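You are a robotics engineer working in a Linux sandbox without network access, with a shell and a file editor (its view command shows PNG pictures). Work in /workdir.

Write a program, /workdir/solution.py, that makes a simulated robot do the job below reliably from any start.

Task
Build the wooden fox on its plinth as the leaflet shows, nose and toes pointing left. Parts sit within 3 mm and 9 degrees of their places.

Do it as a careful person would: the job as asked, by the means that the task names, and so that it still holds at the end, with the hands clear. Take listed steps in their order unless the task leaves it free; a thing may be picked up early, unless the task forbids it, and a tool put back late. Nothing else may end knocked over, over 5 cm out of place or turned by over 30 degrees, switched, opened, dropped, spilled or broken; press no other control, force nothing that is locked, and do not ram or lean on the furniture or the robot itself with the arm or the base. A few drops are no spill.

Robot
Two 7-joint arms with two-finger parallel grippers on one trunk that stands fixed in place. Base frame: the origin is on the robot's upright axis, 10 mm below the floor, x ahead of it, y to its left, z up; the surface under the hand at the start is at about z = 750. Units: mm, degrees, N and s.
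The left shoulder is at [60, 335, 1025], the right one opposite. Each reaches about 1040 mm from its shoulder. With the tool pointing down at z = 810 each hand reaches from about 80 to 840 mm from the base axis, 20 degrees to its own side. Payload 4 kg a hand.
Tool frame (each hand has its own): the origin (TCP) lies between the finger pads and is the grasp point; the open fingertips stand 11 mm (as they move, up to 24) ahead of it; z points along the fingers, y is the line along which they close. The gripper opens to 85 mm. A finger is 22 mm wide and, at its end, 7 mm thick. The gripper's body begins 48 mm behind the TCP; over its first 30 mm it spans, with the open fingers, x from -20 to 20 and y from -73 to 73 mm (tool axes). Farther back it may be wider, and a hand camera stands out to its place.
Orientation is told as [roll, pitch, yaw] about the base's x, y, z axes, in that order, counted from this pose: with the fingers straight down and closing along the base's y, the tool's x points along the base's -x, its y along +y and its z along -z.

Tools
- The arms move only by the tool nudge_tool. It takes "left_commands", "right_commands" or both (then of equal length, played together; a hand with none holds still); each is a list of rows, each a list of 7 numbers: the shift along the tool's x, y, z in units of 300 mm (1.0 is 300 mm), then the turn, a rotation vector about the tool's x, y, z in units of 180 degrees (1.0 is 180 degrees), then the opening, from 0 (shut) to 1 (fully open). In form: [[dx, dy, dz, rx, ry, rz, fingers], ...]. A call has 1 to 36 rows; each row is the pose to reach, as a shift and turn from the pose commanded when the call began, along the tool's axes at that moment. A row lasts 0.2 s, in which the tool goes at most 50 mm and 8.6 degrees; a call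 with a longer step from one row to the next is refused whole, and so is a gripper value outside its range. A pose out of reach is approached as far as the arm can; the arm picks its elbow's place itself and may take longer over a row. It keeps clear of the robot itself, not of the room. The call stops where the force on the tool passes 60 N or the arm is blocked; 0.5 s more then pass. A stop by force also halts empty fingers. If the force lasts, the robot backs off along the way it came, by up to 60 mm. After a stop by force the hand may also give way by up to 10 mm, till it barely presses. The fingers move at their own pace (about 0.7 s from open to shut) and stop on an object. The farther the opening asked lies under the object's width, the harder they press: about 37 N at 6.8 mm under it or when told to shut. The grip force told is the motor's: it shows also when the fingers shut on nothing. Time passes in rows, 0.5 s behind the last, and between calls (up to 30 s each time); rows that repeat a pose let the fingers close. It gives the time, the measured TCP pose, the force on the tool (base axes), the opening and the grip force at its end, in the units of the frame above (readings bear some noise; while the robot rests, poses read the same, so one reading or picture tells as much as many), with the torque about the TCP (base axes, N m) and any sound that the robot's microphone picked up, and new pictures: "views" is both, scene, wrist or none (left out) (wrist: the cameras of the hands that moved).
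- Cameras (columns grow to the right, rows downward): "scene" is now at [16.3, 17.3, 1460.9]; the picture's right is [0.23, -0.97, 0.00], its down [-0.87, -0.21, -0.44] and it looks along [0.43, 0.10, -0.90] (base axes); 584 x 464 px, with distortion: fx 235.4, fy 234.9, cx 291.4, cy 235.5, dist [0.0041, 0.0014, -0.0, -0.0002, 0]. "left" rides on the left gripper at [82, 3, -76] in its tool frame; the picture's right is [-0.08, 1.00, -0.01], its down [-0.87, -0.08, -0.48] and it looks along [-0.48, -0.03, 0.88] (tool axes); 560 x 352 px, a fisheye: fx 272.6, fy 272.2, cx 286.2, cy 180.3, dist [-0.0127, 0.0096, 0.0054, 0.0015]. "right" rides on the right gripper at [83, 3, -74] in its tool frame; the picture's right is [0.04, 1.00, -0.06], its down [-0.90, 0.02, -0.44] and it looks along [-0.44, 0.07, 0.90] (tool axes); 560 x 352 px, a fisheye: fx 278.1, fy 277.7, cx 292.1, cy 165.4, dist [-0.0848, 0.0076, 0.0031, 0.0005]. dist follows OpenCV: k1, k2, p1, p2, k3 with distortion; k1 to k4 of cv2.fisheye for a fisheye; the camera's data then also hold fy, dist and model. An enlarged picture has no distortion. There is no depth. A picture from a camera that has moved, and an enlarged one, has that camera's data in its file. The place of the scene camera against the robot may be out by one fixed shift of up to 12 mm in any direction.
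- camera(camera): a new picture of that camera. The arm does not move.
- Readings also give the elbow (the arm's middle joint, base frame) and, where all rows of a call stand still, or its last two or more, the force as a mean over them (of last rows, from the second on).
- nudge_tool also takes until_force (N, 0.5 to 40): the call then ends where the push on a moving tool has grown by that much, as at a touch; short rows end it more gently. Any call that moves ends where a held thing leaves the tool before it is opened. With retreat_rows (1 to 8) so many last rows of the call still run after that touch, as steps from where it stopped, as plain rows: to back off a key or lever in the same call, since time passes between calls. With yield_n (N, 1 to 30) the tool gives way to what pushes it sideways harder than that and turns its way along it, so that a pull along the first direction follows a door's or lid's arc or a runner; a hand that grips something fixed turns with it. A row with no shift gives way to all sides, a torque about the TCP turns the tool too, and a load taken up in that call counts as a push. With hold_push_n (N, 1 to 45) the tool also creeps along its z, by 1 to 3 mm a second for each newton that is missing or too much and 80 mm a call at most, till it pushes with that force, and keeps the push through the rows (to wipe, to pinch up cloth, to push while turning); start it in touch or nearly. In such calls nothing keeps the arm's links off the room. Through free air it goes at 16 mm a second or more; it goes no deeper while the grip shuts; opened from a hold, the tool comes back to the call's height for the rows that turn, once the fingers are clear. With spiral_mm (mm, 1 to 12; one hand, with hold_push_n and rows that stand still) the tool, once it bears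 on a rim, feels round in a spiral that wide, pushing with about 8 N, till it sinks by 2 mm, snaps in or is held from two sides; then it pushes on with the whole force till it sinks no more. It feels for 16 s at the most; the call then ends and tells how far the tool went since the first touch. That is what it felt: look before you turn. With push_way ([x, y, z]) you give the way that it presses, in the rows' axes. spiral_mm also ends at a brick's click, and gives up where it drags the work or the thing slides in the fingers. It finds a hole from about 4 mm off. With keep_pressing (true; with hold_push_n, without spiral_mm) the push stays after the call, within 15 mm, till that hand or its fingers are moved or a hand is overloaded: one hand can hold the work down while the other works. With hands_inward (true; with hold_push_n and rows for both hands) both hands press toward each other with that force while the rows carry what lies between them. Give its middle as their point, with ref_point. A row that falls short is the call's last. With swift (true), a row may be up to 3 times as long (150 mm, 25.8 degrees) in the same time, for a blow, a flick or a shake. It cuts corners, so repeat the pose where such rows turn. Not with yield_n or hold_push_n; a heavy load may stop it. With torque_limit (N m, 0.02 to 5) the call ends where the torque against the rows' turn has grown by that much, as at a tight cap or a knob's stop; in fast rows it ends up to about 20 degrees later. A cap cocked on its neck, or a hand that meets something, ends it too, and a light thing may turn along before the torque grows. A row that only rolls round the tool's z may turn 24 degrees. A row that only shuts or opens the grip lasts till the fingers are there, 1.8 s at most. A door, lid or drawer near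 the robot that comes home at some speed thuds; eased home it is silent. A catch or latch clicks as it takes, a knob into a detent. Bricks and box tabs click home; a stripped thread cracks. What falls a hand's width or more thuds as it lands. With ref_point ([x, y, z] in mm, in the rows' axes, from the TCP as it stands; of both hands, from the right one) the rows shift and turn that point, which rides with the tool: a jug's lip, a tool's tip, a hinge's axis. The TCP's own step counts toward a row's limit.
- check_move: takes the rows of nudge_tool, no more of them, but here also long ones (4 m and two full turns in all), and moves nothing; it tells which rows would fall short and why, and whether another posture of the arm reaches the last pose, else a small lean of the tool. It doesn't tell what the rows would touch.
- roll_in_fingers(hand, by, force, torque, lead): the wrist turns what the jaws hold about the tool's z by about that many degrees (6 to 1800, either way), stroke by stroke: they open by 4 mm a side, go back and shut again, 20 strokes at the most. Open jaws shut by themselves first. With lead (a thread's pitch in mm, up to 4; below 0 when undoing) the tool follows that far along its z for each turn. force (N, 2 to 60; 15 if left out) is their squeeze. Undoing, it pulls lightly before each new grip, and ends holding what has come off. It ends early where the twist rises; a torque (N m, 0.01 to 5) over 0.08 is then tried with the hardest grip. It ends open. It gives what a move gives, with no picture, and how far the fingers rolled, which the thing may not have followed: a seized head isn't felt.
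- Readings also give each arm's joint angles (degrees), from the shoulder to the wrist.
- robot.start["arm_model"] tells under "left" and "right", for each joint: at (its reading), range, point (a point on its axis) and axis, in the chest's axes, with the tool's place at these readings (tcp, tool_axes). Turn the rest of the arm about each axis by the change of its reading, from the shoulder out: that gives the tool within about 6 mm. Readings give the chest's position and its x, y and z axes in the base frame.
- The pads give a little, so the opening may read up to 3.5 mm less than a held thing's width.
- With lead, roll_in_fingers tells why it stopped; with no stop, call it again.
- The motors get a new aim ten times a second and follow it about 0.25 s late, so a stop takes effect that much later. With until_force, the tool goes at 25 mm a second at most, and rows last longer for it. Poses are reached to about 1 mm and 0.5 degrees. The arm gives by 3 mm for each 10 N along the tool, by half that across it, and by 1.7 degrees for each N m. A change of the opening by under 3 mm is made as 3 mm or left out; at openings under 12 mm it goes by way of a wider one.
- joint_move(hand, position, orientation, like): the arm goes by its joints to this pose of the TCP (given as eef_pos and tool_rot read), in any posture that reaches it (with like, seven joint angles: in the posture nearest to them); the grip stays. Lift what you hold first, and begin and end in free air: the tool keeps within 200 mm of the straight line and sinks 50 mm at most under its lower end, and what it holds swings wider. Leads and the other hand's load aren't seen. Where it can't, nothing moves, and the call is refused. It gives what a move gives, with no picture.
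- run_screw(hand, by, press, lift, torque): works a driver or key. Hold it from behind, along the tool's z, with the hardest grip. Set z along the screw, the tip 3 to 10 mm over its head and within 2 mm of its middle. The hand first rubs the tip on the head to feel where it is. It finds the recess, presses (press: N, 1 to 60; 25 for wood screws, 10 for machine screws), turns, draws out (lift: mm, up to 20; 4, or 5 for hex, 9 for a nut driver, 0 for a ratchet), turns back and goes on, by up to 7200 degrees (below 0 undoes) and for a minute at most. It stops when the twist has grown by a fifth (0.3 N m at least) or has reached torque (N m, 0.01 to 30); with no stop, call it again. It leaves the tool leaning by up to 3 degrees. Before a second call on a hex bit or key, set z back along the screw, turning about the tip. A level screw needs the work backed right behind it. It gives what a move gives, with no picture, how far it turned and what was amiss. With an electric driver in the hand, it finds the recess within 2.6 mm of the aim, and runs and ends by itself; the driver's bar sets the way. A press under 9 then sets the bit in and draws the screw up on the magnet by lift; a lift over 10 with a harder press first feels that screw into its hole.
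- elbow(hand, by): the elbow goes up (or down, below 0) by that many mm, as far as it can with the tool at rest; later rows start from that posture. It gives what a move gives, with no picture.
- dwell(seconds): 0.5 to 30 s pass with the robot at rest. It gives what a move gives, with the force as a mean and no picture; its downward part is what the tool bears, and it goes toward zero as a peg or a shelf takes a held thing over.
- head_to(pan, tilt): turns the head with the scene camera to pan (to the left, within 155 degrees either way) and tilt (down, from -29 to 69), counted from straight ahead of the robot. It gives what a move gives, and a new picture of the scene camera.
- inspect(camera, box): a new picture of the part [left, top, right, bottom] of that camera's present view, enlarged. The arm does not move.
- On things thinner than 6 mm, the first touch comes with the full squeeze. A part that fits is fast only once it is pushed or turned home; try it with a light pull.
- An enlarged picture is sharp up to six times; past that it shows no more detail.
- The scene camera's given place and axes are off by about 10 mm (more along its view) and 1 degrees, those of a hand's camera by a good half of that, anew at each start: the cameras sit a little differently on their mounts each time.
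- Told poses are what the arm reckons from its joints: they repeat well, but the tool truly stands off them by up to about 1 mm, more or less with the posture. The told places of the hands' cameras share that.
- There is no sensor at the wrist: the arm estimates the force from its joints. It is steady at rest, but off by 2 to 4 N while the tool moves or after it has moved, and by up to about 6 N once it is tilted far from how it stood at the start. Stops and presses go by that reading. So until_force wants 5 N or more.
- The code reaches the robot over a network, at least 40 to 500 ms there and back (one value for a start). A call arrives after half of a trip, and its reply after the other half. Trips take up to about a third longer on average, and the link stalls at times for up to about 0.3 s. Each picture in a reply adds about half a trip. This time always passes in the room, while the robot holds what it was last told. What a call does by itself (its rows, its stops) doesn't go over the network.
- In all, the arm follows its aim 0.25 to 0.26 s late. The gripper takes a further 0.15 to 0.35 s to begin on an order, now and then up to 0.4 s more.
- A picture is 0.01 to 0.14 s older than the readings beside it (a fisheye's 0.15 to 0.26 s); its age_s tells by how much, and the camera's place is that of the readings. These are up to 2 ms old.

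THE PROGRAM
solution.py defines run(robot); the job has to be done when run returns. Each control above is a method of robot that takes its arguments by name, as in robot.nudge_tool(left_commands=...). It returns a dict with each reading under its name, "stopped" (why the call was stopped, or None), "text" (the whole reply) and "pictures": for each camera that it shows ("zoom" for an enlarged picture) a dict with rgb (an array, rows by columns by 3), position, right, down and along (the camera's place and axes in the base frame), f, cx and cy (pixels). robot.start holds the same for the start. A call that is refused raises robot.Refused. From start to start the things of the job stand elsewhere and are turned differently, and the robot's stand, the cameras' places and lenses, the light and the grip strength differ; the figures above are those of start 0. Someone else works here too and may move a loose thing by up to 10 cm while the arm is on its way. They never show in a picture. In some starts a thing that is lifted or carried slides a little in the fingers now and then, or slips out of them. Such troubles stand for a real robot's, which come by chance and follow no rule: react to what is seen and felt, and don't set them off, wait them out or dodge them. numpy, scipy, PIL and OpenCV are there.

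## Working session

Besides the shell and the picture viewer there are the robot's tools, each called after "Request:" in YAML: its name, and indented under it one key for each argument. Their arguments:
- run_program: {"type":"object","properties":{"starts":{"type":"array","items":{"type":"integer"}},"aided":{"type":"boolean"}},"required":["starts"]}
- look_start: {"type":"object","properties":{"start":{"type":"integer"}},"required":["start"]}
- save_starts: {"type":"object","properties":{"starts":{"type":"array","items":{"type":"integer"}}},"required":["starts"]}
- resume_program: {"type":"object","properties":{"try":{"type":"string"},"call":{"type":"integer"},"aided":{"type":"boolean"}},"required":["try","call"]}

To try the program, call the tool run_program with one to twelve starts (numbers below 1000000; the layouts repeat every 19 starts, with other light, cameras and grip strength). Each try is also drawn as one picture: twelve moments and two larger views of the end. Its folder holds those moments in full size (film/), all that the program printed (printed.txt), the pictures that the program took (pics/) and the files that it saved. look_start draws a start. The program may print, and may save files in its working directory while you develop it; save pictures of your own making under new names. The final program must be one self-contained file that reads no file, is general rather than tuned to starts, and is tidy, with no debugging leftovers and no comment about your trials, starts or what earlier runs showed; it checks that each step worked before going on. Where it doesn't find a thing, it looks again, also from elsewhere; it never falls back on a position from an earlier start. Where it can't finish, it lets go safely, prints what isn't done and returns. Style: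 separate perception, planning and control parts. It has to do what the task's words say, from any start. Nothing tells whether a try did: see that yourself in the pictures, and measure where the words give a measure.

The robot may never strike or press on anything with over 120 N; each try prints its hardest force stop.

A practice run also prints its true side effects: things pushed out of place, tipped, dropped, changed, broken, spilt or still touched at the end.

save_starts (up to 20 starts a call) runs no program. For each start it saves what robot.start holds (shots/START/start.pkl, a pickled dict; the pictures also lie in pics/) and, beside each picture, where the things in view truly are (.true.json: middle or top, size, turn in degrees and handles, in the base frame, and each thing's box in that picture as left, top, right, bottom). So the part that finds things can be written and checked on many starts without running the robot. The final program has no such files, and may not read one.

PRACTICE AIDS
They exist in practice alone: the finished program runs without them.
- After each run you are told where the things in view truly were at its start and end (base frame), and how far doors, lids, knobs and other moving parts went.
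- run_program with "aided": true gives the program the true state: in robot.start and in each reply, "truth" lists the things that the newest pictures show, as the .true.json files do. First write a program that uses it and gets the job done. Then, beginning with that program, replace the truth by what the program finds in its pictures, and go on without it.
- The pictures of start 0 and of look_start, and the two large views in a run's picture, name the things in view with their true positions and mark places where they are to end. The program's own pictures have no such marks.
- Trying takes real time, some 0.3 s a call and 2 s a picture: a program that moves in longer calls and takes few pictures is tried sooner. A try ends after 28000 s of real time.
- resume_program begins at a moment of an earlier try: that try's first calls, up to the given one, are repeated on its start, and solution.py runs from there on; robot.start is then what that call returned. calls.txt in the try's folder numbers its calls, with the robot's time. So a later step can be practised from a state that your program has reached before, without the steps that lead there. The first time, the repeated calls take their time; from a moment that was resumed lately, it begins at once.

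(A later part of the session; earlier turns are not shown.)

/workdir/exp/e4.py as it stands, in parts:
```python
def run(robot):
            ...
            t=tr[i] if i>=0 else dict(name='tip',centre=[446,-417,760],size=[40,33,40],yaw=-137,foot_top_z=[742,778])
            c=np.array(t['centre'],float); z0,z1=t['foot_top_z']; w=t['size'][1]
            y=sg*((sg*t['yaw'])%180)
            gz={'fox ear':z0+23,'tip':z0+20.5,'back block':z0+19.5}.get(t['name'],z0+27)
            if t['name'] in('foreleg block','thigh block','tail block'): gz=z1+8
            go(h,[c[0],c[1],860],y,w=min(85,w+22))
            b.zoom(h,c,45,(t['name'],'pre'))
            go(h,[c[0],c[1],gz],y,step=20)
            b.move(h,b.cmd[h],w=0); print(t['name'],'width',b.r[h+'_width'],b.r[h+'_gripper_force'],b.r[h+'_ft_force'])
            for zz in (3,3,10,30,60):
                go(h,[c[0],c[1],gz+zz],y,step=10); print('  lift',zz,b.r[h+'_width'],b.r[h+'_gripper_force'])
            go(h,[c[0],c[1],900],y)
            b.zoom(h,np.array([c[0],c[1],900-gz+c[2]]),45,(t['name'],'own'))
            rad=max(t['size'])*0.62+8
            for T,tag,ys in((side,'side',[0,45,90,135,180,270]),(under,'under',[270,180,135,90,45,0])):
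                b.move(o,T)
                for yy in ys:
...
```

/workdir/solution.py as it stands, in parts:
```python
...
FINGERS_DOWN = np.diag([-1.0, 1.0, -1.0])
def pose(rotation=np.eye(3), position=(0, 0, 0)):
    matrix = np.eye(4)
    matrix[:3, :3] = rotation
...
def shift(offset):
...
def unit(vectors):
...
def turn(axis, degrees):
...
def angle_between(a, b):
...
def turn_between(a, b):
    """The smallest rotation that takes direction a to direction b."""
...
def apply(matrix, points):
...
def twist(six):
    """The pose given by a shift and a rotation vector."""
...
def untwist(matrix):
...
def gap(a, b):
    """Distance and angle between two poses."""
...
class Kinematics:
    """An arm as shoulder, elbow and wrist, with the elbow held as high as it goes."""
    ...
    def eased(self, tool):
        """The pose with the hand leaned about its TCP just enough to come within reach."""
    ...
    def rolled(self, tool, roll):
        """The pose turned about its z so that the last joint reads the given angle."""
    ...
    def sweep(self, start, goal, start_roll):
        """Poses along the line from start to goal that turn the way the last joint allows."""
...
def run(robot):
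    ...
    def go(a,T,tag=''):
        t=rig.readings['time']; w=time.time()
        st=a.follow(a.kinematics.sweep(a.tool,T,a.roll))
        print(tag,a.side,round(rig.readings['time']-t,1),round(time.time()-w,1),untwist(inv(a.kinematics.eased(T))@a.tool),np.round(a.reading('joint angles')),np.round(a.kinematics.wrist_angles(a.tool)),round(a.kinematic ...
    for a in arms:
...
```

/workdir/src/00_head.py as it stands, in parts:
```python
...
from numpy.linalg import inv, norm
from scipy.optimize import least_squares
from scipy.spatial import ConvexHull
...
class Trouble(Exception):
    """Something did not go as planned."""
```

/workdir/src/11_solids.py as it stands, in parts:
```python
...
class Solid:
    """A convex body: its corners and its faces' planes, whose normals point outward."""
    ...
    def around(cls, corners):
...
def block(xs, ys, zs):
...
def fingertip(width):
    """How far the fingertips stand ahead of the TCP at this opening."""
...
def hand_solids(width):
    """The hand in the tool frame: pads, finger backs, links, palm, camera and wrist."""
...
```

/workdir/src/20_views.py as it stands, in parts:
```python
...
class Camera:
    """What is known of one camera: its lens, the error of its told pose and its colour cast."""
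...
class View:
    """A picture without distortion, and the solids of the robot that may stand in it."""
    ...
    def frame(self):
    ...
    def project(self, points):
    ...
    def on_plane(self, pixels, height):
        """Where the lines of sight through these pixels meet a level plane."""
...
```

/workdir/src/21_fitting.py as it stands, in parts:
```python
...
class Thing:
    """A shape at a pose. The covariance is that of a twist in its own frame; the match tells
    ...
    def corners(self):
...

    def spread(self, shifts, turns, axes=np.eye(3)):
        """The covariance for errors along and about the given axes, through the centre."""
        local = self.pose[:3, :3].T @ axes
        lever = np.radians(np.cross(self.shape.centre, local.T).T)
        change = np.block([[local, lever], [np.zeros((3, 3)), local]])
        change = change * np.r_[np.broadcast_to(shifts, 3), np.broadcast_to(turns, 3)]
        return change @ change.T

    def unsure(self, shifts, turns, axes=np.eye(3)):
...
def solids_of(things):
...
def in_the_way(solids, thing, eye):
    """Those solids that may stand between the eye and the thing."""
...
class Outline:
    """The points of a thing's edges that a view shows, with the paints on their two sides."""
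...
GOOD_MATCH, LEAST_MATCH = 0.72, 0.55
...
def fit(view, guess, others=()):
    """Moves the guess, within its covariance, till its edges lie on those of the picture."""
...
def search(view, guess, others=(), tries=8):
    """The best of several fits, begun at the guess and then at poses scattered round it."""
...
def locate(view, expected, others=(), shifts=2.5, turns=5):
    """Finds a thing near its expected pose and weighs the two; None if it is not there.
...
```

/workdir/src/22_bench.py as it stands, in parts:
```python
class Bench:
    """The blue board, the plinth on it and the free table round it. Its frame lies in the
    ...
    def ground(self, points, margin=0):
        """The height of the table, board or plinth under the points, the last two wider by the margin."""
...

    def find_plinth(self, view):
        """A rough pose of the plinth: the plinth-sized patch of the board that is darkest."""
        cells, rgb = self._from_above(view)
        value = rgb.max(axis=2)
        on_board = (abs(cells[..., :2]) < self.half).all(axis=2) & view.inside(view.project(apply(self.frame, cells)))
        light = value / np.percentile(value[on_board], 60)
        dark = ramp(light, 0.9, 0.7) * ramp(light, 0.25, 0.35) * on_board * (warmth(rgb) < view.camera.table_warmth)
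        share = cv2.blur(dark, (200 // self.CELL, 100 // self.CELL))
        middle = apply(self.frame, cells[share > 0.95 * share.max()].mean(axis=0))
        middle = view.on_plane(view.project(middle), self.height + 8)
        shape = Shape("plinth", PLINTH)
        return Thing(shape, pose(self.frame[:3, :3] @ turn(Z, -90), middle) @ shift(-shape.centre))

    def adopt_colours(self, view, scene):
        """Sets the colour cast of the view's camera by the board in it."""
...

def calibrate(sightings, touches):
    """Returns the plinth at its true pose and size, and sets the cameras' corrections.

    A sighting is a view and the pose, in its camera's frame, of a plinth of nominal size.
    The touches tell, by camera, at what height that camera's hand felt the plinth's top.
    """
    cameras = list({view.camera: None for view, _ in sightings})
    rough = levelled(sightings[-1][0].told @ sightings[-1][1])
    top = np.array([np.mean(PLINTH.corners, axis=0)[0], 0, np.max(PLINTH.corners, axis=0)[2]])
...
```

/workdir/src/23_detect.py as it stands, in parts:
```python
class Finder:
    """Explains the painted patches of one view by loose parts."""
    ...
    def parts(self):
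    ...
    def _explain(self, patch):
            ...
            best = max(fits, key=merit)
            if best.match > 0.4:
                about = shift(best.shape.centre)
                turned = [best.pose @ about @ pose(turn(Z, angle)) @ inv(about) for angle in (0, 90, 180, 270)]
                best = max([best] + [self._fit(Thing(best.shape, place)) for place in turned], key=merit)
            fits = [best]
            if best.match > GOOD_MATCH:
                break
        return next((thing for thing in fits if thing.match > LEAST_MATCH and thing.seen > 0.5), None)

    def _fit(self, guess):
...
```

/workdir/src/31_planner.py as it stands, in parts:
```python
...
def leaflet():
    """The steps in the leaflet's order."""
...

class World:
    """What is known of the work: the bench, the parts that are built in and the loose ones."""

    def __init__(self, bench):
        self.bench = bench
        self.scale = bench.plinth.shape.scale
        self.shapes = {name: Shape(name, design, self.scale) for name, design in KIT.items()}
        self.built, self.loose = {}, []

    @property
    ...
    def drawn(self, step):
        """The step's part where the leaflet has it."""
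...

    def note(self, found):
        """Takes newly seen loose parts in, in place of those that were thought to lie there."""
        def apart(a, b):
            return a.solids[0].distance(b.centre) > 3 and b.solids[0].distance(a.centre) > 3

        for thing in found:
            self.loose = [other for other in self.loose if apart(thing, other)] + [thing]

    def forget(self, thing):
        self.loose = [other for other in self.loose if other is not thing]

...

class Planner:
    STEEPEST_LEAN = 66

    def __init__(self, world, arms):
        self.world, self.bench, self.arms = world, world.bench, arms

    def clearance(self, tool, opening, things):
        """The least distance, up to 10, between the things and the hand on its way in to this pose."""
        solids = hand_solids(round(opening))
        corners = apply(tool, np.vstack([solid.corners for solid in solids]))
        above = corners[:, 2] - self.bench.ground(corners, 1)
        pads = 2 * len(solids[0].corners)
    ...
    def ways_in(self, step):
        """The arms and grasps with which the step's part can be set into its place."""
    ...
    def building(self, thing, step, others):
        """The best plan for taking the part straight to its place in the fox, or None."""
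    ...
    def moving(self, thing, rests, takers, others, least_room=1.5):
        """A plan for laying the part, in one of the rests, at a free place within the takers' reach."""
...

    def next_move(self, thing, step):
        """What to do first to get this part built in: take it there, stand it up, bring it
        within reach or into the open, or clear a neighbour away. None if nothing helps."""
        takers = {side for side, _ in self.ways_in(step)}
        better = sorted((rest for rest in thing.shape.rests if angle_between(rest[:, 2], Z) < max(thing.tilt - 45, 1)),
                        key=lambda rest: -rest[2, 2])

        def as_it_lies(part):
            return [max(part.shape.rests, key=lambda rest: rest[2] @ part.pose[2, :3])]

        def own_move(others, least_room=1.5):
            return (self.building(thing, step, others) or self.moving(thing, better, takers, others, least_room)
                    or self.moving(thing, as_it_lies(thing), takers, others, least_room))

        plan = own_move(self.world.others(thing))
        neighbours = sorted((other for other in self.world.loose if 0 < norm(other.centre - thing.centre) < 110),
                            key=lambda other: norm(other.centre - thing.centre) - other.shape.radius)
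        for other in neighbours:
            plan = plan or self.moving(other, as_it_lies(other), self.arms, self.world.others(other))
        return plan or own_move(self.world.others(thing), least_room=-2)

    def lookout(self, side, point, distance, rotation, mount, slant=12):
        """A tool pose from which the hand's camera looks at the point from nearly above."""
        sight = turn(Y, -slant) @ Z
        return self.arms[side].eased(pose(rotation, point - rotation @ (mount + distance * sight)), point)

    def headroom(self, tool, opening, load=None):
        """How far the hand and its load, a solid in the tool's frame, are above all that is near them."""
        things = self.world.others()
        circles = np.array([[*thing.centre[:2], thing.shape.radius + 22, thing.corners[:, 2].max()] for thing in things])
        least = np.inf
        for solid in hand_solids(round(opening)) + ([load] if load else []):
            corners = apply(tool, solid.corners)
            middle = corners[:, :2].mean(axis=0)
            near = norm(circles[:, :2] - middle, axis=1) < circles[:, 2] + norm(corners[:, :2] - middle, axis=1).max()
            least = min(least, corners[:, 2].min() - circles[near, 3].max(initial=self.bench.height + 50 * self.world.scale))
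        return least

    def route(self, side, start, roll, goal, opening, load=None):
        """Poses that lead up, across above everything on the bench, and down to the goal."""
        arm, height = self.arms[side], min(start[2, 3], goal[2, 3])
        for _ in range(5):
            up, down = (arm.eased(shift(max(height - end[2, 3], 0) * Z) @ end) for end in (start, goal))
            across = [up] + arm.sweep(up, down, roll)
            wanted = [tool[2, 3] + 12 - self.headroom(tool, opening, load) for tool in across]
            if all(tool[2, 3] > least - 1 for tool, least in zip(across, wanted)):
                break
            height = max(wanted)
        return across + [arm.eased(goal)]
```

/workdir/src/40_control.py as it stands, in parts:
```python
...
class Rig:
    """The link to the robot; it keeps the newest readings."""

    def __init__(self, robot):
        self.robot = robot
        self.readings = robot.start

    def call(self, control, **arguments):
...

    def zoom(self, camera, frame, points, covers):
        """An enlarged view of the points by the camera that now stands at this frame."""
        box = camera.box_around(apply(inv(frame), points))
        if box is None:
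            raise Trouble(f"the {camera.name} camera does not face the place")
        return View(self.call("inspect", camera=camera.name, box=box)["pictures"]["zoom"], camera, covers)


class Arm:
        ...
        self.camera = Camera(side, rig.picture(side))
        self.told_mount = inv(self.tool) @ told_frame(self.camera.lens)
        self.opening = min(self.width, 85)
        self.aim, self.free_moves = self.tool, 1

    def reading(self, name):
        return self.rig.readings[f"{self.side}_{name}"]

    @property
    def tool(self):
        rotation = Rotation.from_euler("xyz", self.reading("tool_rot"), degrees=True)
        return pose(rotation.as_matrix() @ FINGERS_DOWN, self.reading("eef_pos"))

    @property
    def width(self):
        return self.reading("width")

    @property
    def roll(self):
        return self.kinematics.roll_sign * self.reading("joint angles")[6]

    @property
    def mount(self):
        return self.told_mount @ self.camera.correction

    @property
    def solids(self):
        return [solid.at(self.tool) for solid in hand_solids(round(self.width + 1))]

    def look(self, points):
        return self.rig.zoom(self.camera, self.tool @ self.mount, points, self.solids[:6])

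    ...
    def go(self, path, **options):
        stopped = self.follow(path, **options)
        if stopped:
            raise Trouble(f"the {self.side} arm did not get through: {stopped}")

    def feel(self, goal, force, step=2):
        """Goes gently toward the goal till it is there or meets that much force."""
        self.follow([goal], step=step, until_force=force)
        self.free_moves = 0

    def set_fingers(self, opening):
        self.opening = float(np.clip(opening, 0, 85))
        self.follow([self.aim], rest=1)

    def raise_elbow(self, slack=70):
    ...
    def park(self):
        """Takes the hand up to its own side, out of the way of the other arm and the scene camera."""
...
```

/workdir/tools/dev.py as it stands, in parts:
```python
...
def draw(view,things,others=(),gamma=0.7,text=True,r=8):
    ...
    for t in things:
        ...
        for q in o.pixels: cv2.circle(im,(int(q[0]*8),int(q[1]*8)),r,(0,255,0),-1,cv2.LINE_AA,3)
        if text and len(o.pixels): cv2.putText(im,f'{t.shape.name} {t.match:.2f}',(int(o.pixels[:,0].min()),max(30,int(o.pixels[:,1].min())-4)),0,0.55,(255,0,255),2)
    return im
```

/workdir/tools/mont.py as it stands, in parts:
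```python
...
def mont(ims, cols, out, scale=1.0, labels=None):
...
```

```bash
cd /workdir && python3 - <<'E'
import re
p='src/31_planner.py'; s=open(p).read()
a=s.index('    def note(self, found):'); b=s.index('    def forget(')
s=s[:a]+'''    def note(self, found):
        """Takes newly seen loose parts in, in place of those that were thought to lie there."""
        self.loose = distinct(found + self.loose)

'''+s[b:]
s=s.replace('''class World:
''','''def distinct(things):
    """The things without those that lie where an earlier one does."""
    kept = []
    for thing in things:
        if all(min(thing.solids[0].distance(other.centre), other.solids[0].distance(thing.centre)) > 3 for other in kept):
            kept.append(thing)
    return kept


class World:
''')
a=s.index('    def lookout(self'); b=s.index('    def headroom(')
s=s[:a]+s[b:]
a=s.index('    def route(self')
s=s[:a]+'''    def raised(self, side, tool, opening, load=None):
        """The pose lifted till the hand and its load are above all that is near them."""
        return self.arms[side].eased(shift(max(self.MARGIN - self.headroom(tool, opening, load), 0) * Z) @ tool)

    def route(self, side, start, roll, goal, opening, load=None):
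        """Poses that lead up, across no higher than the things on the bench need, and down to the goal."""
        arm = self.arms[side]
        path = line = [start] + arm.sweep(start, goal, roll)
        for _ in range(2):
            needed = maximum_filter1d([tool[2, 3] + self.MARGIN - self.headroom(tool, opening, load) for tool in path], 3)
            needed = np.minimum(np.maximum.accumulate(needed), np.maximum.accumulate(needed[::-1])[::-1])
            path = [arm.eased(shift(max(height - tool[2, 3], 0) * Z) @ tool) for tool, height in zip(line, needed)]
        return [path[0], *path, path[-1], arm.eased(goal)]
'''
s=s.replace("    STEEPEST_LEAN = 66\n","    STEEPEST_LEAN = 66\n    MARGIN = 12\n")
open(p,'w').write(s)
p='src/00_head.py'; s=open(p).read()
s=s.replace("from scipy.optimize","from scipy.ndimage import maximum_filter1d\nfrom scipy.optimize")
open(p,'w').write(s)
p='src/40_control.py'; s=open(p).read()
s=s.replace('''    def look(self, points):''','''    @property
    def holding(self):
        return self.reading("gripper_force") > 8 and self.width > 6

    def lookout(self, point, distance, rotation, slant=12):
        """A tool pose from which the hand's camera looks at the point from nearly above."""
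        sight = turn(Y, -slant) @ Z
        return self.kinematics.eased(pose(rotation, point - rotation @ (self.mount[:3, 3] + distance * sight)), point)

    def look(self, points):''')
open(p,'w').write(s)
p='src/23_detect.py'; s=open(p).read()
s=s.replace('''        return next((thing for thing in fits if thing.match > LEAST_MATCH and thing.seen > 0.5), None)
''','''        return next((self._settled(thing) for thing in fits if thing.match > LEAST_MATCH and thing.seen > 0.5), None)

    def _settled(self, thing):
        """The part resting flat on the ground, unless the picture speaks against that."""
        rest = thing.rest
        height = self.bench.ground(thing.centre) - ((thing.shape.corners - thing.shape.centre) @ rest[2]).min()
        rotation = turn_between(thing.pose[:3, :3] @ rest[2], Z) @ thing.pose[:3, :3]
        place = pose(rotation, self.view.on_plane(self.view.project(thing.centre), height)) @ shift(-thing.shape.centre)
        flat = fit(self.view, Thing(thing.shape, place).unsure((1.5, 1.5, 0.4), (0.15, 0.15, 3)), self.known)
        return flat if flat.match > thing.match - 0.05 else thing
''')
open(p,'w').write(s)
p='src/21_fitting.py'; s=open(p).read()
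s=s.replace('''    def spread(self''','''    @property
    def rest(self):
        """That one of the shape's resting turns to which it is nearest."""
        return max(self.shape.rests, key=lambda rest: rest[2] @ self.pose[2, :3])

    def moved(self, motion):
        return Thing(self.shape, motion @ self.pose, self.covariance)

    def surroundings(self, margin):
        return (self.corners[:, None] + margin * np.vstack([np.eye(3), -np.eye(3)])).reshape(-1, 3)

    def spread(self''')
open(p,'w').write(s)
p='src/31_planner.py'; s=open(p).read()
s=s.replace('''        def as_it_lies(part):
            return [max(part.shape.rests, key=lambda rest: rest[2] @ part.pose[2, :3])]

''','').replace("as_it_lies(thing)","[thing.rest]").replace("as_it_lies(other)","[other.rest]")
open(p,'w').write(s)
E
cat > src/50_job.py <<'E'

# ======================================================================================
# The job
# ======================================================================================

def disc(centre, radius):
    angles = np.radians(np.arange(0, 360, 30))
    return centre + radius * np.c_[np.cos(angles), np.sin(angles), 0 * angles]


def pointing_down(tool):
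    return turn_between(tool[:3, 2], -Z) @ tool[:3, :3]


def sight_plinth(view, guess):
    return search(view, guess.unsure((10, 10, 14), (1.5, 1.5, 3)), tries=20)


def measure_bench(rig, arms):
    """Finds board and plinth, and trues the cameras on the plinth. Returns the scene view and the bench."""
    for arm in arms:
        arm.park()
    picture = rig.call("head_to", pan=0, tilt=55)["pictures"]["scene"]
    overview = View(picture, Camera("scene", picture))
    bench = Bench(overview)
    view = rig.zoom(overview.camera, overview.frame, bench.plinth.surroundings(50))
    plinth = sight_plinth(view, bench.plinth)
    sightings, touches = [(view, inv(view.frame) @ plinth.pose)] * int(plinth.match > LEAST_MATCH), {}
    for arm in arms:
        way, found = (1 if arm.roll > 0 else -1), 0
        for roll, distance in [(130, 290), (45, 190), (-45, 270), (-130, 190), (-90, 240), (0, 300), (90, 220)]:
            centre = bench.plinth.centre
            rotation = arm.kinematics.rolled(pose(FINGERS_DOWN, centre + 150 * Z), way * roll)[:3, :3]
            arm.go(arm.kinematics.sweep(arm.tool, arm.lookout(centre, distance, rotation, 20), arm.roll), swing=20, rest=2)
            view = arm.look(bench.plinth.surroundings(15 if found else 50))
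            if not found:
                bench.adopt_colours(view, overview.camera)
            plinth = sight_plinth(view, bench.plinth if found or touches else bench.find_plinth(view))
            if plinth.match > LEAST_MATCH:
                seen = inv(view.frame) @ plinth.pose
                sightings.append((view, pose(seen[:3, :3], seen[:3, 3] / plinth.shape.scale)))
                bench.plinth, found = calibrate(sightings, touches), found + 1
            if found == 4:
                break
        if found < 2:
            raise Trouble(f"the {arm.side} camera does not find the plinth")
        touches[arm.camera] = arm.probe(np.r_[bench.plinth.centre[:2], bench.plinth.solids[0].corners[:, 2].max()])
        bench.plinth = calibrate(sightings, touches)
        arm.park()
    return overview, Bench(overview, bench.plinth)


class Builder:
    def __init__(self, robot):
        self.rig = Rig(robot)
        self.arms = {side: Arm(self.rig, side) for side in ("left", "right")}
        self.overview, self.bench = measure_bench(self.rig, self.arms.values())
        self.world = World(self.bench)
        self.planner = Planner(self.world, {side: arm.kinematics for side, arm in self.arms.items()})

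    def travel(self, arm, goal, held=None):
        for other in self.arms.values():
            if other is not arm:
                other.park()
        load = held and Solid.around(held.corners)
        arm.go(self.planner.route(arm.side, arm.aim, arm.roll, goal, max(arm.width, arm.opening), load), swing=20, rest=2)
        arm.raise_elbow()

    # ---- finding parts ----

    def survey(self):
        """Looks over the whole table with the scene camera, tile by tile."""
        for arm in self.arms.values():
            arm.park()
        covers, found = [solid for arm in self.arms.values() for solid in arm.solids], []
        for middle in self.bench.grid(2, 5):
            points = apply(self.bench.frame, middle + block((-160, 160), (-190, 190), (0,)))
            found += self.parts_in(self.rig.zoom(self.overview.camera, self.overview.frame, points, covers))
        self.world.loose = distinct(self.world.loose + sorted(found, key=lambda thing: -thing.match * thing.seen))

    def parts_in(self, view):
        world = self.world
        return Finder(view, list(world.shapes.values()), self.bench, world.built.values(), world.loose).parts()

    def look_over(self, arm, point, rotation, distance, radius):
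        self.travel(arm, self.planner.raised(arm.side, arm.lookout(point, distance, rotation), arm.opening))
        return self.parts_in(arm.look(disc(point, radius)))

    def candidates(self, step):
        return [thing for thing in self.world.loose if thing.shape.name == step.name]

    def seek(self, step):
        """Looks for the step's part with the scene camera, and then from close by with the hands' cameras."""
        self.survey()
        for point in apply(self.bench.frame, self.bench.grid(3, 8)):
            if self.candidates(step):
                return
            arm = self.arms["left" if point[1] > 0 else "right"]
            arm.opening = 85
            rotation = arm.kinematics.rolled(pose(FINGERS_DOWN, point + 200 * Z), 90)[:3, :3]
            self.world.note(self.look_over(arm, point, rotation, 300, 125))
        if not self.candidates(step):
            raise Trouble(f"no {step.name} is to be seen")

    def choose(self, step):
        """The next plan for the step, made on a close look by the hand that is to carry it out."""
        found, seen_from = [], None
        for looks in range(8):
            if not self.candidates(step):
                self.seek(step)
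            plan = self.planner.next_move(sorted(self.candidates(step), key=lambda thing: thing not in found), step)
            if plan is None:
                raise Trouble(f"there is no way to take the {step.name}")
            arm, rotation = self.arms[plan.side], pointing_down(plan.thing.pose @ plan.grasp.tool)
            turned = gap(pose(rotation), pose(pointing_down(arm.tool)))[1]
            if plan.thing in found and arm is seen_from and (turned < 45 or looks > 2):
                return plan
            arm.opening = plan.opening
            found, seen_from = self.look_over(arm, plan.thing.centre, rotation, 180, plan.thing.shape.radius + 40), arm
            self.world.forget(plan.thing)
            self.world.note(found)
        raise Trouble(f"the {step.name} is not where it was seen")

    # ---- handling parts ----

    def pick(self, arm, plan):
        """Takes the part up. Returns it at its pose in the tool's frame."""
        grasp, others = plan.grasp, self.world.others(plan.thing)
        arm.opening = plan.opening
        tool = plan.thing.pose @ grasp.tool
        reach = (apply(inv(tool), plan.thing.corners)[:, 2].min() - fingertip(plan.opening) - 10) * Z
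        self.travel(arm, tool @ shift(reach))
        thing = locate(arm.look(plan.thing.surroundings(10)), plan.thing.unsure((0.3, 0.3, 0.6), (0.3, 0.3, 1)), others)
        if thing is None or gap(thing.pose, plan.thing.pose)[0] > 4:
            raise Trouble(f"the {plan.thing.shape.name} has moved")
        tool = thing.pose @ grasp.tool
        arm.go([tool @ shift(reach)])
        arm.feel(shift(-1.2 * grasp.flush * Z) @ tool, 8)
        if gap(arm.tool, tool)[0] > 3:
            arm.go([arm.aim @ shift(reach)])
            raise Trouble(f"the fingers met something beside the {thing.shape.name}")
        arm.set_fingers(grasp.width - (4 if grasp.flush else 8))
        held = squeezed(thing.moved(inv(arm.tool)), grasp)
        if not arm.holding or not -5 < arm.width - grasp.width < 2.5:
            arm.set_fingers(plan.opening)
            arm.go([arm.aim @ shift(reach)])
            raise Trouble(f"the fingers did not close well on the {thing.shape.name}")
        self.world.forget(plan.thing)
        return held

    def in_hand(self, arm, held):
        """Looks how the part lies between the fingers now."""
        expected = held.moved(arm.tool)
        seen = arm.holding and locate(arm.look(expected.surroundings(8)), expected, shifts=2, turns=4)
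        if not seen:
            raise Trouble(f"the {held.shape.name} does not lie in the fingers as it should")
        return seen.moved(inv(arm.tool))

    def let_go(self, arm, spare, height):
        arm.set_fingers(arm.width + spare)
        arm.go([arm.kinematics.eased(arm.aim @ shift(-height * Z))])

    def lay(self, arm, held, place):
        """Sets the part down on the bench."""
        tool = place @ inv(held.pose)
        self.travel(arm, shift(25 * Z) @ tool, held)
        arm.feel(shift(-1.5 * Z) @ tool, 6)
        self.world.note([held.moved(arm.tool)])
        self.let_go(arm, 14, 50)

    def seat_seen(self, arm, step, held):
        """Brings the part beside its place and looks where the tenons stand."""
        world = self.world
        tool = world.drawn(step).pose @ inv(held.pose)
        beside = shift(25 * Z - (25 + held.corners[:, 0].max()) * unit(tool[:3, 0] * [1, 1, 0])) @ tool
        self.travel(arm, self.planner.raised(arm.side, beside, arm.width, Solid.around(held.corners)), held)
        supports = [world.built[below] for below in step.supports] or [self.bench.plinth]
        view = arm.look(disc(world.drawn(step).pose[:3, 3], 45))
        seen = [locate(view, thing.unsure(0.8, (0.3, 0.3, 1)), [held.moved(arm.tool), *world.others(thing)], 1.5, 2)
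                for thing in supports]
        return world.seat(step, [new or old for new, old in zip(seen, supports)])

    def insert(self, arm, step, held):
        """Pushes the part home on its tenons and lets go. Returns it as it should now stand."""
        for _ in range(3):
            seat = self.seat_seen(arm, step, held)
            held = self.in_hand(arm, held)
            tool = seat @ inv(held.pose)
            above = shift(13 * Z) @ tool
            arm.go([arm.kinematics.eased(shift((arm.tool[2, 3] - tool[2, 3]) * Z) @ tool), above])
            arm.feel(shift(-3 * Z) @ tool, 10)
            if arm.tool[2, 3] - tool[2, 3] < 2.5:
                placed = held.moved(arm.tool)
                self.let_go(arm, 7, 45)
                return placed
            arm.go([above])
        raise Trouble(f"the {step.name} does not go home")

    def confirm(self, arm, step, placed):
        """Looks whether the part stands where the leaflet has it."""
        world = self.world
        seen = locate(arm.look(placed.surroundings(10)), placed.unsure(0.7, 1.5), world.others())
        if seen is None:
            raise Trouble(f"the {step.name} is not in its place")
        distance, angle = gap(seen.pose, world.drawn(step).pose)
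        if distance > 3 or angle > 8:
            world.note([seen])
            raise Trouble(f"the {step.name} sits {distance:.1f} mm and {angle:.0f} degrees off")
        world.built[step] = seen

    def attempt(self, step):
        plan = self.choose(step)
        arm = self.arms[plan.side]
        held = self.pick(arm, plan)
        origin = arm.tool @ held.pose
        try:
            if plan.place is None:
                self.confirm(arm, step, self.insert(arm, step, held))
            else:
                self.lay(arm, held, plan.place)
        finally:
            if arm.holding:
                self.lay(arm, held, origin)

    def build(self, step, attempts=12):
        for _ in range(attempts):
            try:
                self.attempt(step)
            except Trouble as trouble:
                print(f"{step.name}: {trouble}")
            if step in self.world.built:
                return
        raise Trouble(f"the {step.name} could not be built in")


def run(robot):
    builder = Builder(robot)
    for step in leaflet():
        builder.build(step)
    for arm in builder.arms.values():
        arm.park()
E
python3 - <<'E'
p='/workdir/src/40_control.py'; s=open(p).read()
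s=s.replace("def zoom(self, camera, frame, points, covers):","def zoom(self, camera, frame, points, covers=()):")
s=s.replace('''    def set_fingers(self''','''    def probe(self, point):
        """The height at which the shut fingers touch the level surface near this point."""
        self.opening = 0
        tips = self.kinematics.rolled(pose(FINGERS_DOWN, point), np.clip(self.roll, -130, 130))
        above = self.kinematics.eased(shift((fingertip(0) + 25) * Z) @ tips, point + 25 * Z)
        self.go([self.kinematics.eased(shift(40 * Z) @ above), above])
        self.feel(shift(-50 * Z) @ above, 6)
        height = min(solid.at(self.tool).corners[:, 2].min() for solid in hand_solids(0))
        self.go([above, self.kinematics.eased(shift(40 * Z) @ above)])
        self.opening = 85
        if abs(height - point[2]) > 22:
            raise Trouble(f"the {self.side} hand felt no surface where it was seen")
        return height

    def set_fingers(self''')
open(p,'w').write(s)
p='/workdir/src/22_bench.py'; s=open(p).read()
s=s.replace('''    def find_plinth(self''','''    def grid(self, rows, columns):
        """The middles of so many like cells of the table, in the bench's frame."""
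        shares = [((row + 0.5) / rows, (column + 0.5) / columns) for column in range(columns) for row in range(rows)]
        return np.c_[self.low + (self.high - self.low) * shares, np.zeros(len(shares))]

    def find_plinth(self''')
open(p,'w').write(s)
p='/workdir/src/31_planner.py'; s=open(p).read()
s=s.replace('''class Planner:
''','''def squeezed(thing, grasp):
    """The part, given in the tool's frame, as the closing fingers centre and square it."""
    planned = inv(grasp.tool)
    off = untwist(thing.pose @ grasp.tool) * [1, 0, 1, 0, 1, 0]
    return Thing(thing.shape, twist(off) @ planned).unsure((0.4, 0.3, 0.5), (0.4, 0.8, 0.4))


class Planner:
''')
a=s.index('    def next_move(self'); b=s.index('    def headroom(')
s=s[:a]+'''    def next_move(self, things, step):
        """What to do first to get one of these parts built in, the first one if possible."""
        plans = (plan for thing in things for plan in [self.building(thing, step, self.world.others(thing))] if plan)
        return next(plans, None) or next(filter(None, (self.preparing(thing, step) for thing in things)), None)

    def preparing(self, thing, step):
        """A plan that stands the part up, brings it within reach or into the open, or clears a neighbour away."""
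        takers = {side for side, _ in self.ways_in(step)}
        better = sorted((rest for rest in thing.shape.rests if angle_between(rest[:, 2], Z) < max(thing.tilt - 45, 1)),
                        key=lambda rest: -rest[2, 2])

        def own_move(least_room):
            others = self.world.others(thing)
            return (self.moving(thing, better, takers, others, least_room)
                    or self.moving(thing, [thing.rest], takers, others, least_room))

        plan = own_move(1.5)
        neighbours = sorted((other for other in self.world.loose if 0 < norm(other.centre - thing.centre) < 110),
                            key=lambda other: norm(other.centre - thing.centre) - other.shape.radius)
        for other in neighbours:
            plan = plan or self.moving(other, [other.rest], self.arms, self.world.others(other))
        return plan or own_move(-2)

'''+s[b:]
open(p,'w').write(s)
E
cat > tools/hook.py <<'E'

# ---------------- dev hook ----------------
import time as _t, pickle as _pk, traceback as _tb, os as _os
np.set_printoptions(precision=2,suppress=True,linewidth=220)
class D: out=None; rig=None; n=0; views=[]; truth={}; b=None; t0=0
def log(*a):
    print(f"[{D.rig.readings['time'] if D.rig else 0:6.1f} {_t.time()-D.t0:4.0f} #{D.n}]",*a,file=D.out,flush=True)
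def _wrap(owner,name,after=None,before=None):
    f=getattr(owner,name) if owner else globals()[name]
    def g(*a,**k):
        if before: before(*a,**k)
        r=f(*a,**k)
        if after: after(r,*a,**k)
        return r
    if owner: setattr(owner,name,g)
    else: globals()[name]=g
def _draw(view,things,tag,others=()):
    im=np.ascontiguousarray((255*(view.rgb[...,::-1].clip(0,255)/255)**0.7).astype(np.uint8))
    for t in things:
        o=Outline(view,t,in_the_way(view.covers+solids_of([x for x in others if x is not t]),t,view.eye))
        for q in o.pixels: cv2.circle(im,(int(q[0]*8),int(q[1]*8)),8,(0,255,0),-1,cv2.LINE_AA,3)
        if len(o.pixels): cv2.putText(im,f'{t.shape.name} {t.match:.2f}',(int(o.pixels[:,0].min()),max(30,int(o.pixels[:,1].min())-4)),0,0.55,(255,0,255),2)
    cv2.imwrite(f'o{view.n:04d}_{tag}.jpg',im)
def _call(r,self,control,**k):
    D.rig=self; D.n+=1
    for t in r.get('truth') or []: pass
    if r.get('truth') is not None: D.truth=r['truth']
    if r.get('stopped'): log('   stopped:',r['stopped'][:150])
    snd=[l for l in r['text'].splitlines() if 'sound' in l.lower() or 'heard' in l.lower()]
    if snd: log('   sound',snd)
_wrap(Rig,'call',_call)
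def _zoom(v,self,*a,**k): v.n=D.n
_wrap(Rig,'zoom',_zoom)
def _s(t): return f"{t.shape.name}@{t.pose[:3,3].round(1)} yaw {np.degrees(np.arctan2(t.pose[1,0],t.pose[0,0])):.1f} tilt {t.tilt:.1f} m{t.match:.2f} s{t.seen:.2f}" if t else 'None'
def _th(t): return t and (t.shape.name,t.shape.scale,t.pose,t.covariance,t.match,t.seen)
def _keep(kind,view,**k):
    c=view.camera
    with open('views.pkl','ab') as f: _pk.dump(dict(kind=kind,n=view.n,cam=(c.name,c.correction,c.board_warmth,c.table_warmth),covers=[(s.corners,s.planes) for s in view.covers],told=view.told,focal=view.focal,middle=view.middle,png=cv2.imencode('.png',view.raw)[1],truth=D.truth,**k),f)
def _vinit(r,self,picture,*a,**k): self.raw=picture['rgb']; self.n=D.n
_wrap(View,'__init__',_vinit)
def _sp(r,view,guess): log('plinth',view.camera.name,_s(r)); _draw(view,[r],'plinth'); _keep('plinth',view,guess=_th(guess),result=_th(r))
_wrap(None,'sight_plinth',_sp)
_wrap(None,'calibrate',lambda r,s,t:t and log('cal',_s(r),round(r.shape.scale,4),list(t.values()),[untwist(c.correction) for c in {v.camera:0 for v,_ in s}]))
def _loc(r,view,exp,others=(),*a,**k):
    log('  locate',_s(r),'miss',r and untwist(inv(exp.pose)@r.pose)); _draw(view,[r or exp],'loc_'+exp.shape.name+('' if r else '_FAIL'),others)
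    _keep('locate',view,guess=_th(exp),result=_th(r),others=[_th(o) for o in others],args=(a,k))
_wrap(None,'locate',_loc)
def _parts(r,self,view):
    log(' parts',view.camera.name,'; '.join(_s(t) for t in r)); _draw(view,r,'find',r+self.world.fixed)
    b=self.bench
    _keep('find',view,result=[_th(t) for t in r],built=[_th(t) for t in self.world.built.values()],hints=[_th(t) for t in self.world.loose],bench={**b.__dict__,'plinth':_th(b.plinth)})
_wrap(Builder,'parts_in',_parts)
_wrap(Builder,'survey',lambda r,self:log('SURVEY',len(self.world.loose),sorted(t.shape.name for t in self.world.loose)))
_wrap(Builder,'build',before=lambda self,step,*a:(setattr(D,'b',self),log('STEP',step.name,step.position[:2])))
_wrap(Planner,'next_move',lambda p,*a:log(' plan',p and (p.side,_s(p.thing),untwist(p.grasp.tool@pose(FINGERS_DOWN)).round(),round(p.grasp.width,1),round(p.opening),None if p.place is None else untwist(p.place).round())))
def _feel(r,self,goal,*a,**k): log('  feel short',(self.tool-goal)[:3,3],'F',self.reading('ft_force'),'q',np.round(self.reading('joint angles')))
_wrap(Arm,'feel',_feel)
_wrap(Arm,'set_fingers',lambda r,self,o:log('  fingers',round(o,1),self.width,self.reading('gripper_force'),'F',self.reading('ft_force')))
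def _fol(r,self,*a,**k):
    if r and 'until_force' not in k: log('  FOLLOW',self.side,r[:60],self.tool[:3,3],np.round(self.reading('joint angles')))
_wrap(Arm,'follow',_fol)
_wrap(Builder,'confirm',lambda r,self,arm,step,*a:log(' BUILT',step.name,untwist(inv(self.world.drawn(step).pose)@self.world.built[step].pose)))
_wrap(Trouble,'__init__',lambda r,self,*a:log('TROUBLE',*a))
_run=run
def run(robot):
    D.out=open('out.txt','w'); D.t0=_t.time(); D.n=0; D.rig=None
    try: _run(robot)
    except Exception: log(_tb.format_exc()); print(_tb.format_exc()[-700:])
    log('END'); print('built',D.b and len(D.b.world.built),'t',D.rig.readings['time'],'wall',round(_t.time()-D.t0))
E
cat > tools/build.sh <<'E'
#!/bin/bash
cd /workdir; cat src/*.py > solution.py; [ "$1" = final ] || cat tools/hook.py $1 >> solution.py; python3 -m py_compile solution.py && python3 -c "import solution" && wc -l solution.py
E
chmod +x tools/build.sh; tools/build.sh; python3 -m pyflakes solution.py 2>&1 | head
cat > tmp/t6.py <<'E'
import sys; sys.path.insert(0,'/workdir/tools')
from dev import *
L=pickle.load(open('/workdir/runs/011_start6/log.pkl','rb'))
cams={h:Camera(h,None) for h in('scene','left','right')}
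V=[View(l['pic'],cams[l.get('hand','scene')]) for l in L[:26]]
b=Bench(V[0]); g=b.plinth; print(untwist(b.frame),b.half,b.low+b.half,b.high-b.half,untwist(g.pose))
b.adopt_colours(V[9],cams['scene']); b.adopt_colours(V[21],cams['scene'])
S=[]
for v in [V[3]]+[V[i] for i in (9,13,16,19,21,22,23,25)]:
    f=sight_plinth(v,b.find_plinth(v)); print(round(f.match,2),end=' ')
    if f.match>.55: S.append((v,inv(v.frame)@f.pose))
t=time.time(); P=calibrate(S,{cams['left']:759,cams['right']:759}); print(time.time()-t,untwist(P.pose),P.shape.scale,[untwist(c.correction) for c in cams.values()])
b=Bench(V[0],P); w=World(b); ims=[]; found=[]
for v in V[1:9]:
    t0=time.time(); F=Finder(v,list(w.shapes.values()),b,[]).parts(); found+=F; print(round(time.time()-t0,1),end=' ')
w.loose=distinct(sorted(found,key=lambda t:-t.match*t.seen)); print(len(w.loose))
st=pickle.load(open('/workdir/shots/6/start.pkl','rb'))
pl=Planner(w,{s:Kinematics(st,s) for s in('left','right')})
for step in leaflet():
  for k in range(4):
    t0=time.time(); p=pl.next_move([t for t in w.loose if t.shape.name==step.name],step)
    print(step.name,round(time.time()-t0,2),p and (p.side,p.thing.shape.name,p.thing.centre,untwist(p.grasp.tool@pose(FINGERS_DOWN)).round(),p.opening,p.place is None or untwist(p.place)))
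    if not p: break
    w.forget(p.thing)
    if p.place is None: break
    w.note([Thing(p.thing.shape,p.place)])
  sup=[w.built[s] for s in step.supports] or [b.plinth]
  assert max(gap(w.seat(step,sup),w.drawn(step).pose))<0.01,gap(w.seat(step,sup),w.drawn(step).pose)
  w.built[step]=w.drawn(step)
E
python3 tmp/t6.py
```

```text
1710 solution.py
python3.13: No module named pyflakes
[510.63 -66.54 750.     0.     0.     2.49] [161.33 391.46] [ -32. -243.] [142. 234.] [548.38 -21.29 749.5    0.     0.   -87.51]
0.7 0.85 0.89 0.86 0.87 0.82 0.82 0.6 0.79 0.24197888374328613 [585.3  -14.73 742.06   0.    -0.   -87.65] 1.0008999266107887 [array([ 9.15, 16.48, 32.03,  2.46, -1.03,  0.33]), array([-3.43, -1.71,  7.42,  0.55, -0.  ,  0.41]), array([ 7.1 , -8.6 , -7.27, -0.18, -0.32,  0.31])]
1.1 3.3 1.1 0.6 0.8 1.1 1.2 1.9 20
paw 6.53 ('right', 'paw', array([ 644.92, -643.49,  743.41]), array([ -3.,  17.,  -7., -99., 111.,  34.]), np.float64(40.83555826725443), array([ 483.06, -280.7 ,  750.07,   90.  ,    0.  ,    0.  ]))
paw 0.47 ('right', 'paw', array([ 479.59, -291.63,  750.07]), array([ -5.,  19.,  17., -58.,  58.,  76.]), np.float64(39.92330809921944), array([ 483.06, -289.92,  743.31,    9.  ,    0.  ,    0.  ]))
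paw 0.11 ('right', 'paw', array([ 479.59, -291.63,  754.11]), array([-1.,  0., 35.,  0.,  0.,  0.]), np.float64(30.01439882577262), True)
paw 6.54 None
paw 6.49 None
paw 6.61 None
foreleg 0.59 ('left', 'foreleg', array([531.31, 143.85, 747.79]), array([ 0.,  0., 39.,  0.,  0.,  0.]), np.float64(31.01529875238341), True)
foreleg 1.98 None
thigh 0.51 ('right', 'thigh', array([ 578.02, -281.4 ,  741.73]), array([-1.,  0., 39.,  0.,  0.,  0.]), np.float64(31.01529875238341), True)
thigh 2.19 None
chest 1.97 None
haunch 0.65 ('left', 'haunch', array([644.93, 186.87, 753.12]), array([-4.,  0., 23.,  0.,  0.,  0.]), np.float64(68.04859603698259), True)
back 2.86 None
neck 2.48 None
head 1.84 None
ear 0.23 ('right', 'ear', array([ 681.76, -296.71,  746.95]), array([-0., -4., 26.,  8., -8., 90.]), np.float64(30.01439882577262), True)
ear 0.42 ('right', 'ear', array([585.01, 172.68, 743.74]), array([  -4.,   -4.,   29.,  -11.,   -5., -135.]), np.float64(35.002226492941375), array([571.37, 132.21, 742.06,   0.  ,   0.  , 100.  ]))
ear 0.23 ('left', 'ear', array([571.37, 132.21, 751.61]), array([ 0.,  0., 25.,  0.,  0., 90.]), np.float64(30.01439882577262), True)
tail 1.49 None
tip 1.32 None
```

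```bash
cd /workdir && cat > tmp/t7.py <<'E'
import sys; sys.path.insert(0,'/workdir/tools')
from dev import *
L=pickle.load(open('/workdir/runs/011_start6/log.pkl','rb'))
cams={h:Camera(h,None) for h in('scene','left','right')}
V=[View(l['pic'],cams[l.get('hand','scene')]) for l in L[:26]]
b=Bench(V[0]); g=b.plinth
b.adopt_colours(V[9],cams['scene']); b.adopt_colours(V[21],cams['scene'])
ims=[]
for v in [V[i] for i in (2,3,6,7,9,13,16,19,21,22,23,25)]:
    f=sight_plinth(v,b.plinth if v.camera.name=='scene' else b.find_plinth(v)); print(round(f.match,2),round(f.seen,2),untwist(f.pose),norm(f.centre-v.eye).round(1),np.sqrt(np.diag(f.covariance))); ims.append(draw(v,[f],r=5))
mont(ims,4,'/workdir/tmp/a.png',0.7)
E
python3 tmp/t7.py
```

```text
0.77 0.78 [568.92 -21.3  731.31  -1.79   0.81 -87.7 ] 912.2 [0.07 0.46 0.56 0.1  0.17 0.12]
0.72 0.85 [572.17 -21.47 727.18  -1.58   0.33 -87.91] 917.2 [0.12 0.51 0.65 0.1  0.16 0.12]
0.75 0.66 [568.   -21.28 732.54  -1.9    0.89 -87.69] 910.6 [0.07 0.49 0.6  0.1  0.16 0.11]
0.71 0.85 [549.21 -20.88 756.94  -4.07   2.4  -87.97] 879.8 [0.11 0.47 0.55 0.08 0.17 0.14]
0.85 1.0 [585.86 -11.39 750.31   0.24  -0.56 -87.27] 239.7 [0.02 0.04 0.07 0.06 0.06 0.03]
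0.89 0.94 [582.39 -16.51 750.58   0.3    0.76 -87.26] 171.0 [0.03 0.03 0.04 0.1  0.05 0.02]
0.86 1.0 [583.67 -17.53 750.24  -0.03   0.23 -87.26] 277.9 [0.03 0.03 0.08 0.09 0.07 0.02]
0.87 0.8 [587.84 -13.44 749.34  -0.69  -0.17 -87.26] 173.8 [0.03 0.04 0.11 0.1  0.07 0.02]
0.82 1.0 [593.69 -22.18 739.09  -0.2    0.   -87.15] 254.7 [0.03 0.05 0.09 0.07 0.07 0.03]
0.82 1.0 [595.98 -10.33 739.37   0.14   0.24 -87.13] 222.8 [0.04 0.04 0.07 0.09 0.06 0.03]
0.6 1.0 [596.36 -10.12 744.29  -0.49   0.03 -87.42] 245.2 [0.04 0.07 0.08 0.07 0.06 0.04]
0.79 1.0 [594.78  -9.4  739.98  -0.32   0.42 -87.13] 222.6 [0.04 0.03 0.07 0.1  0.05 0.02]
```

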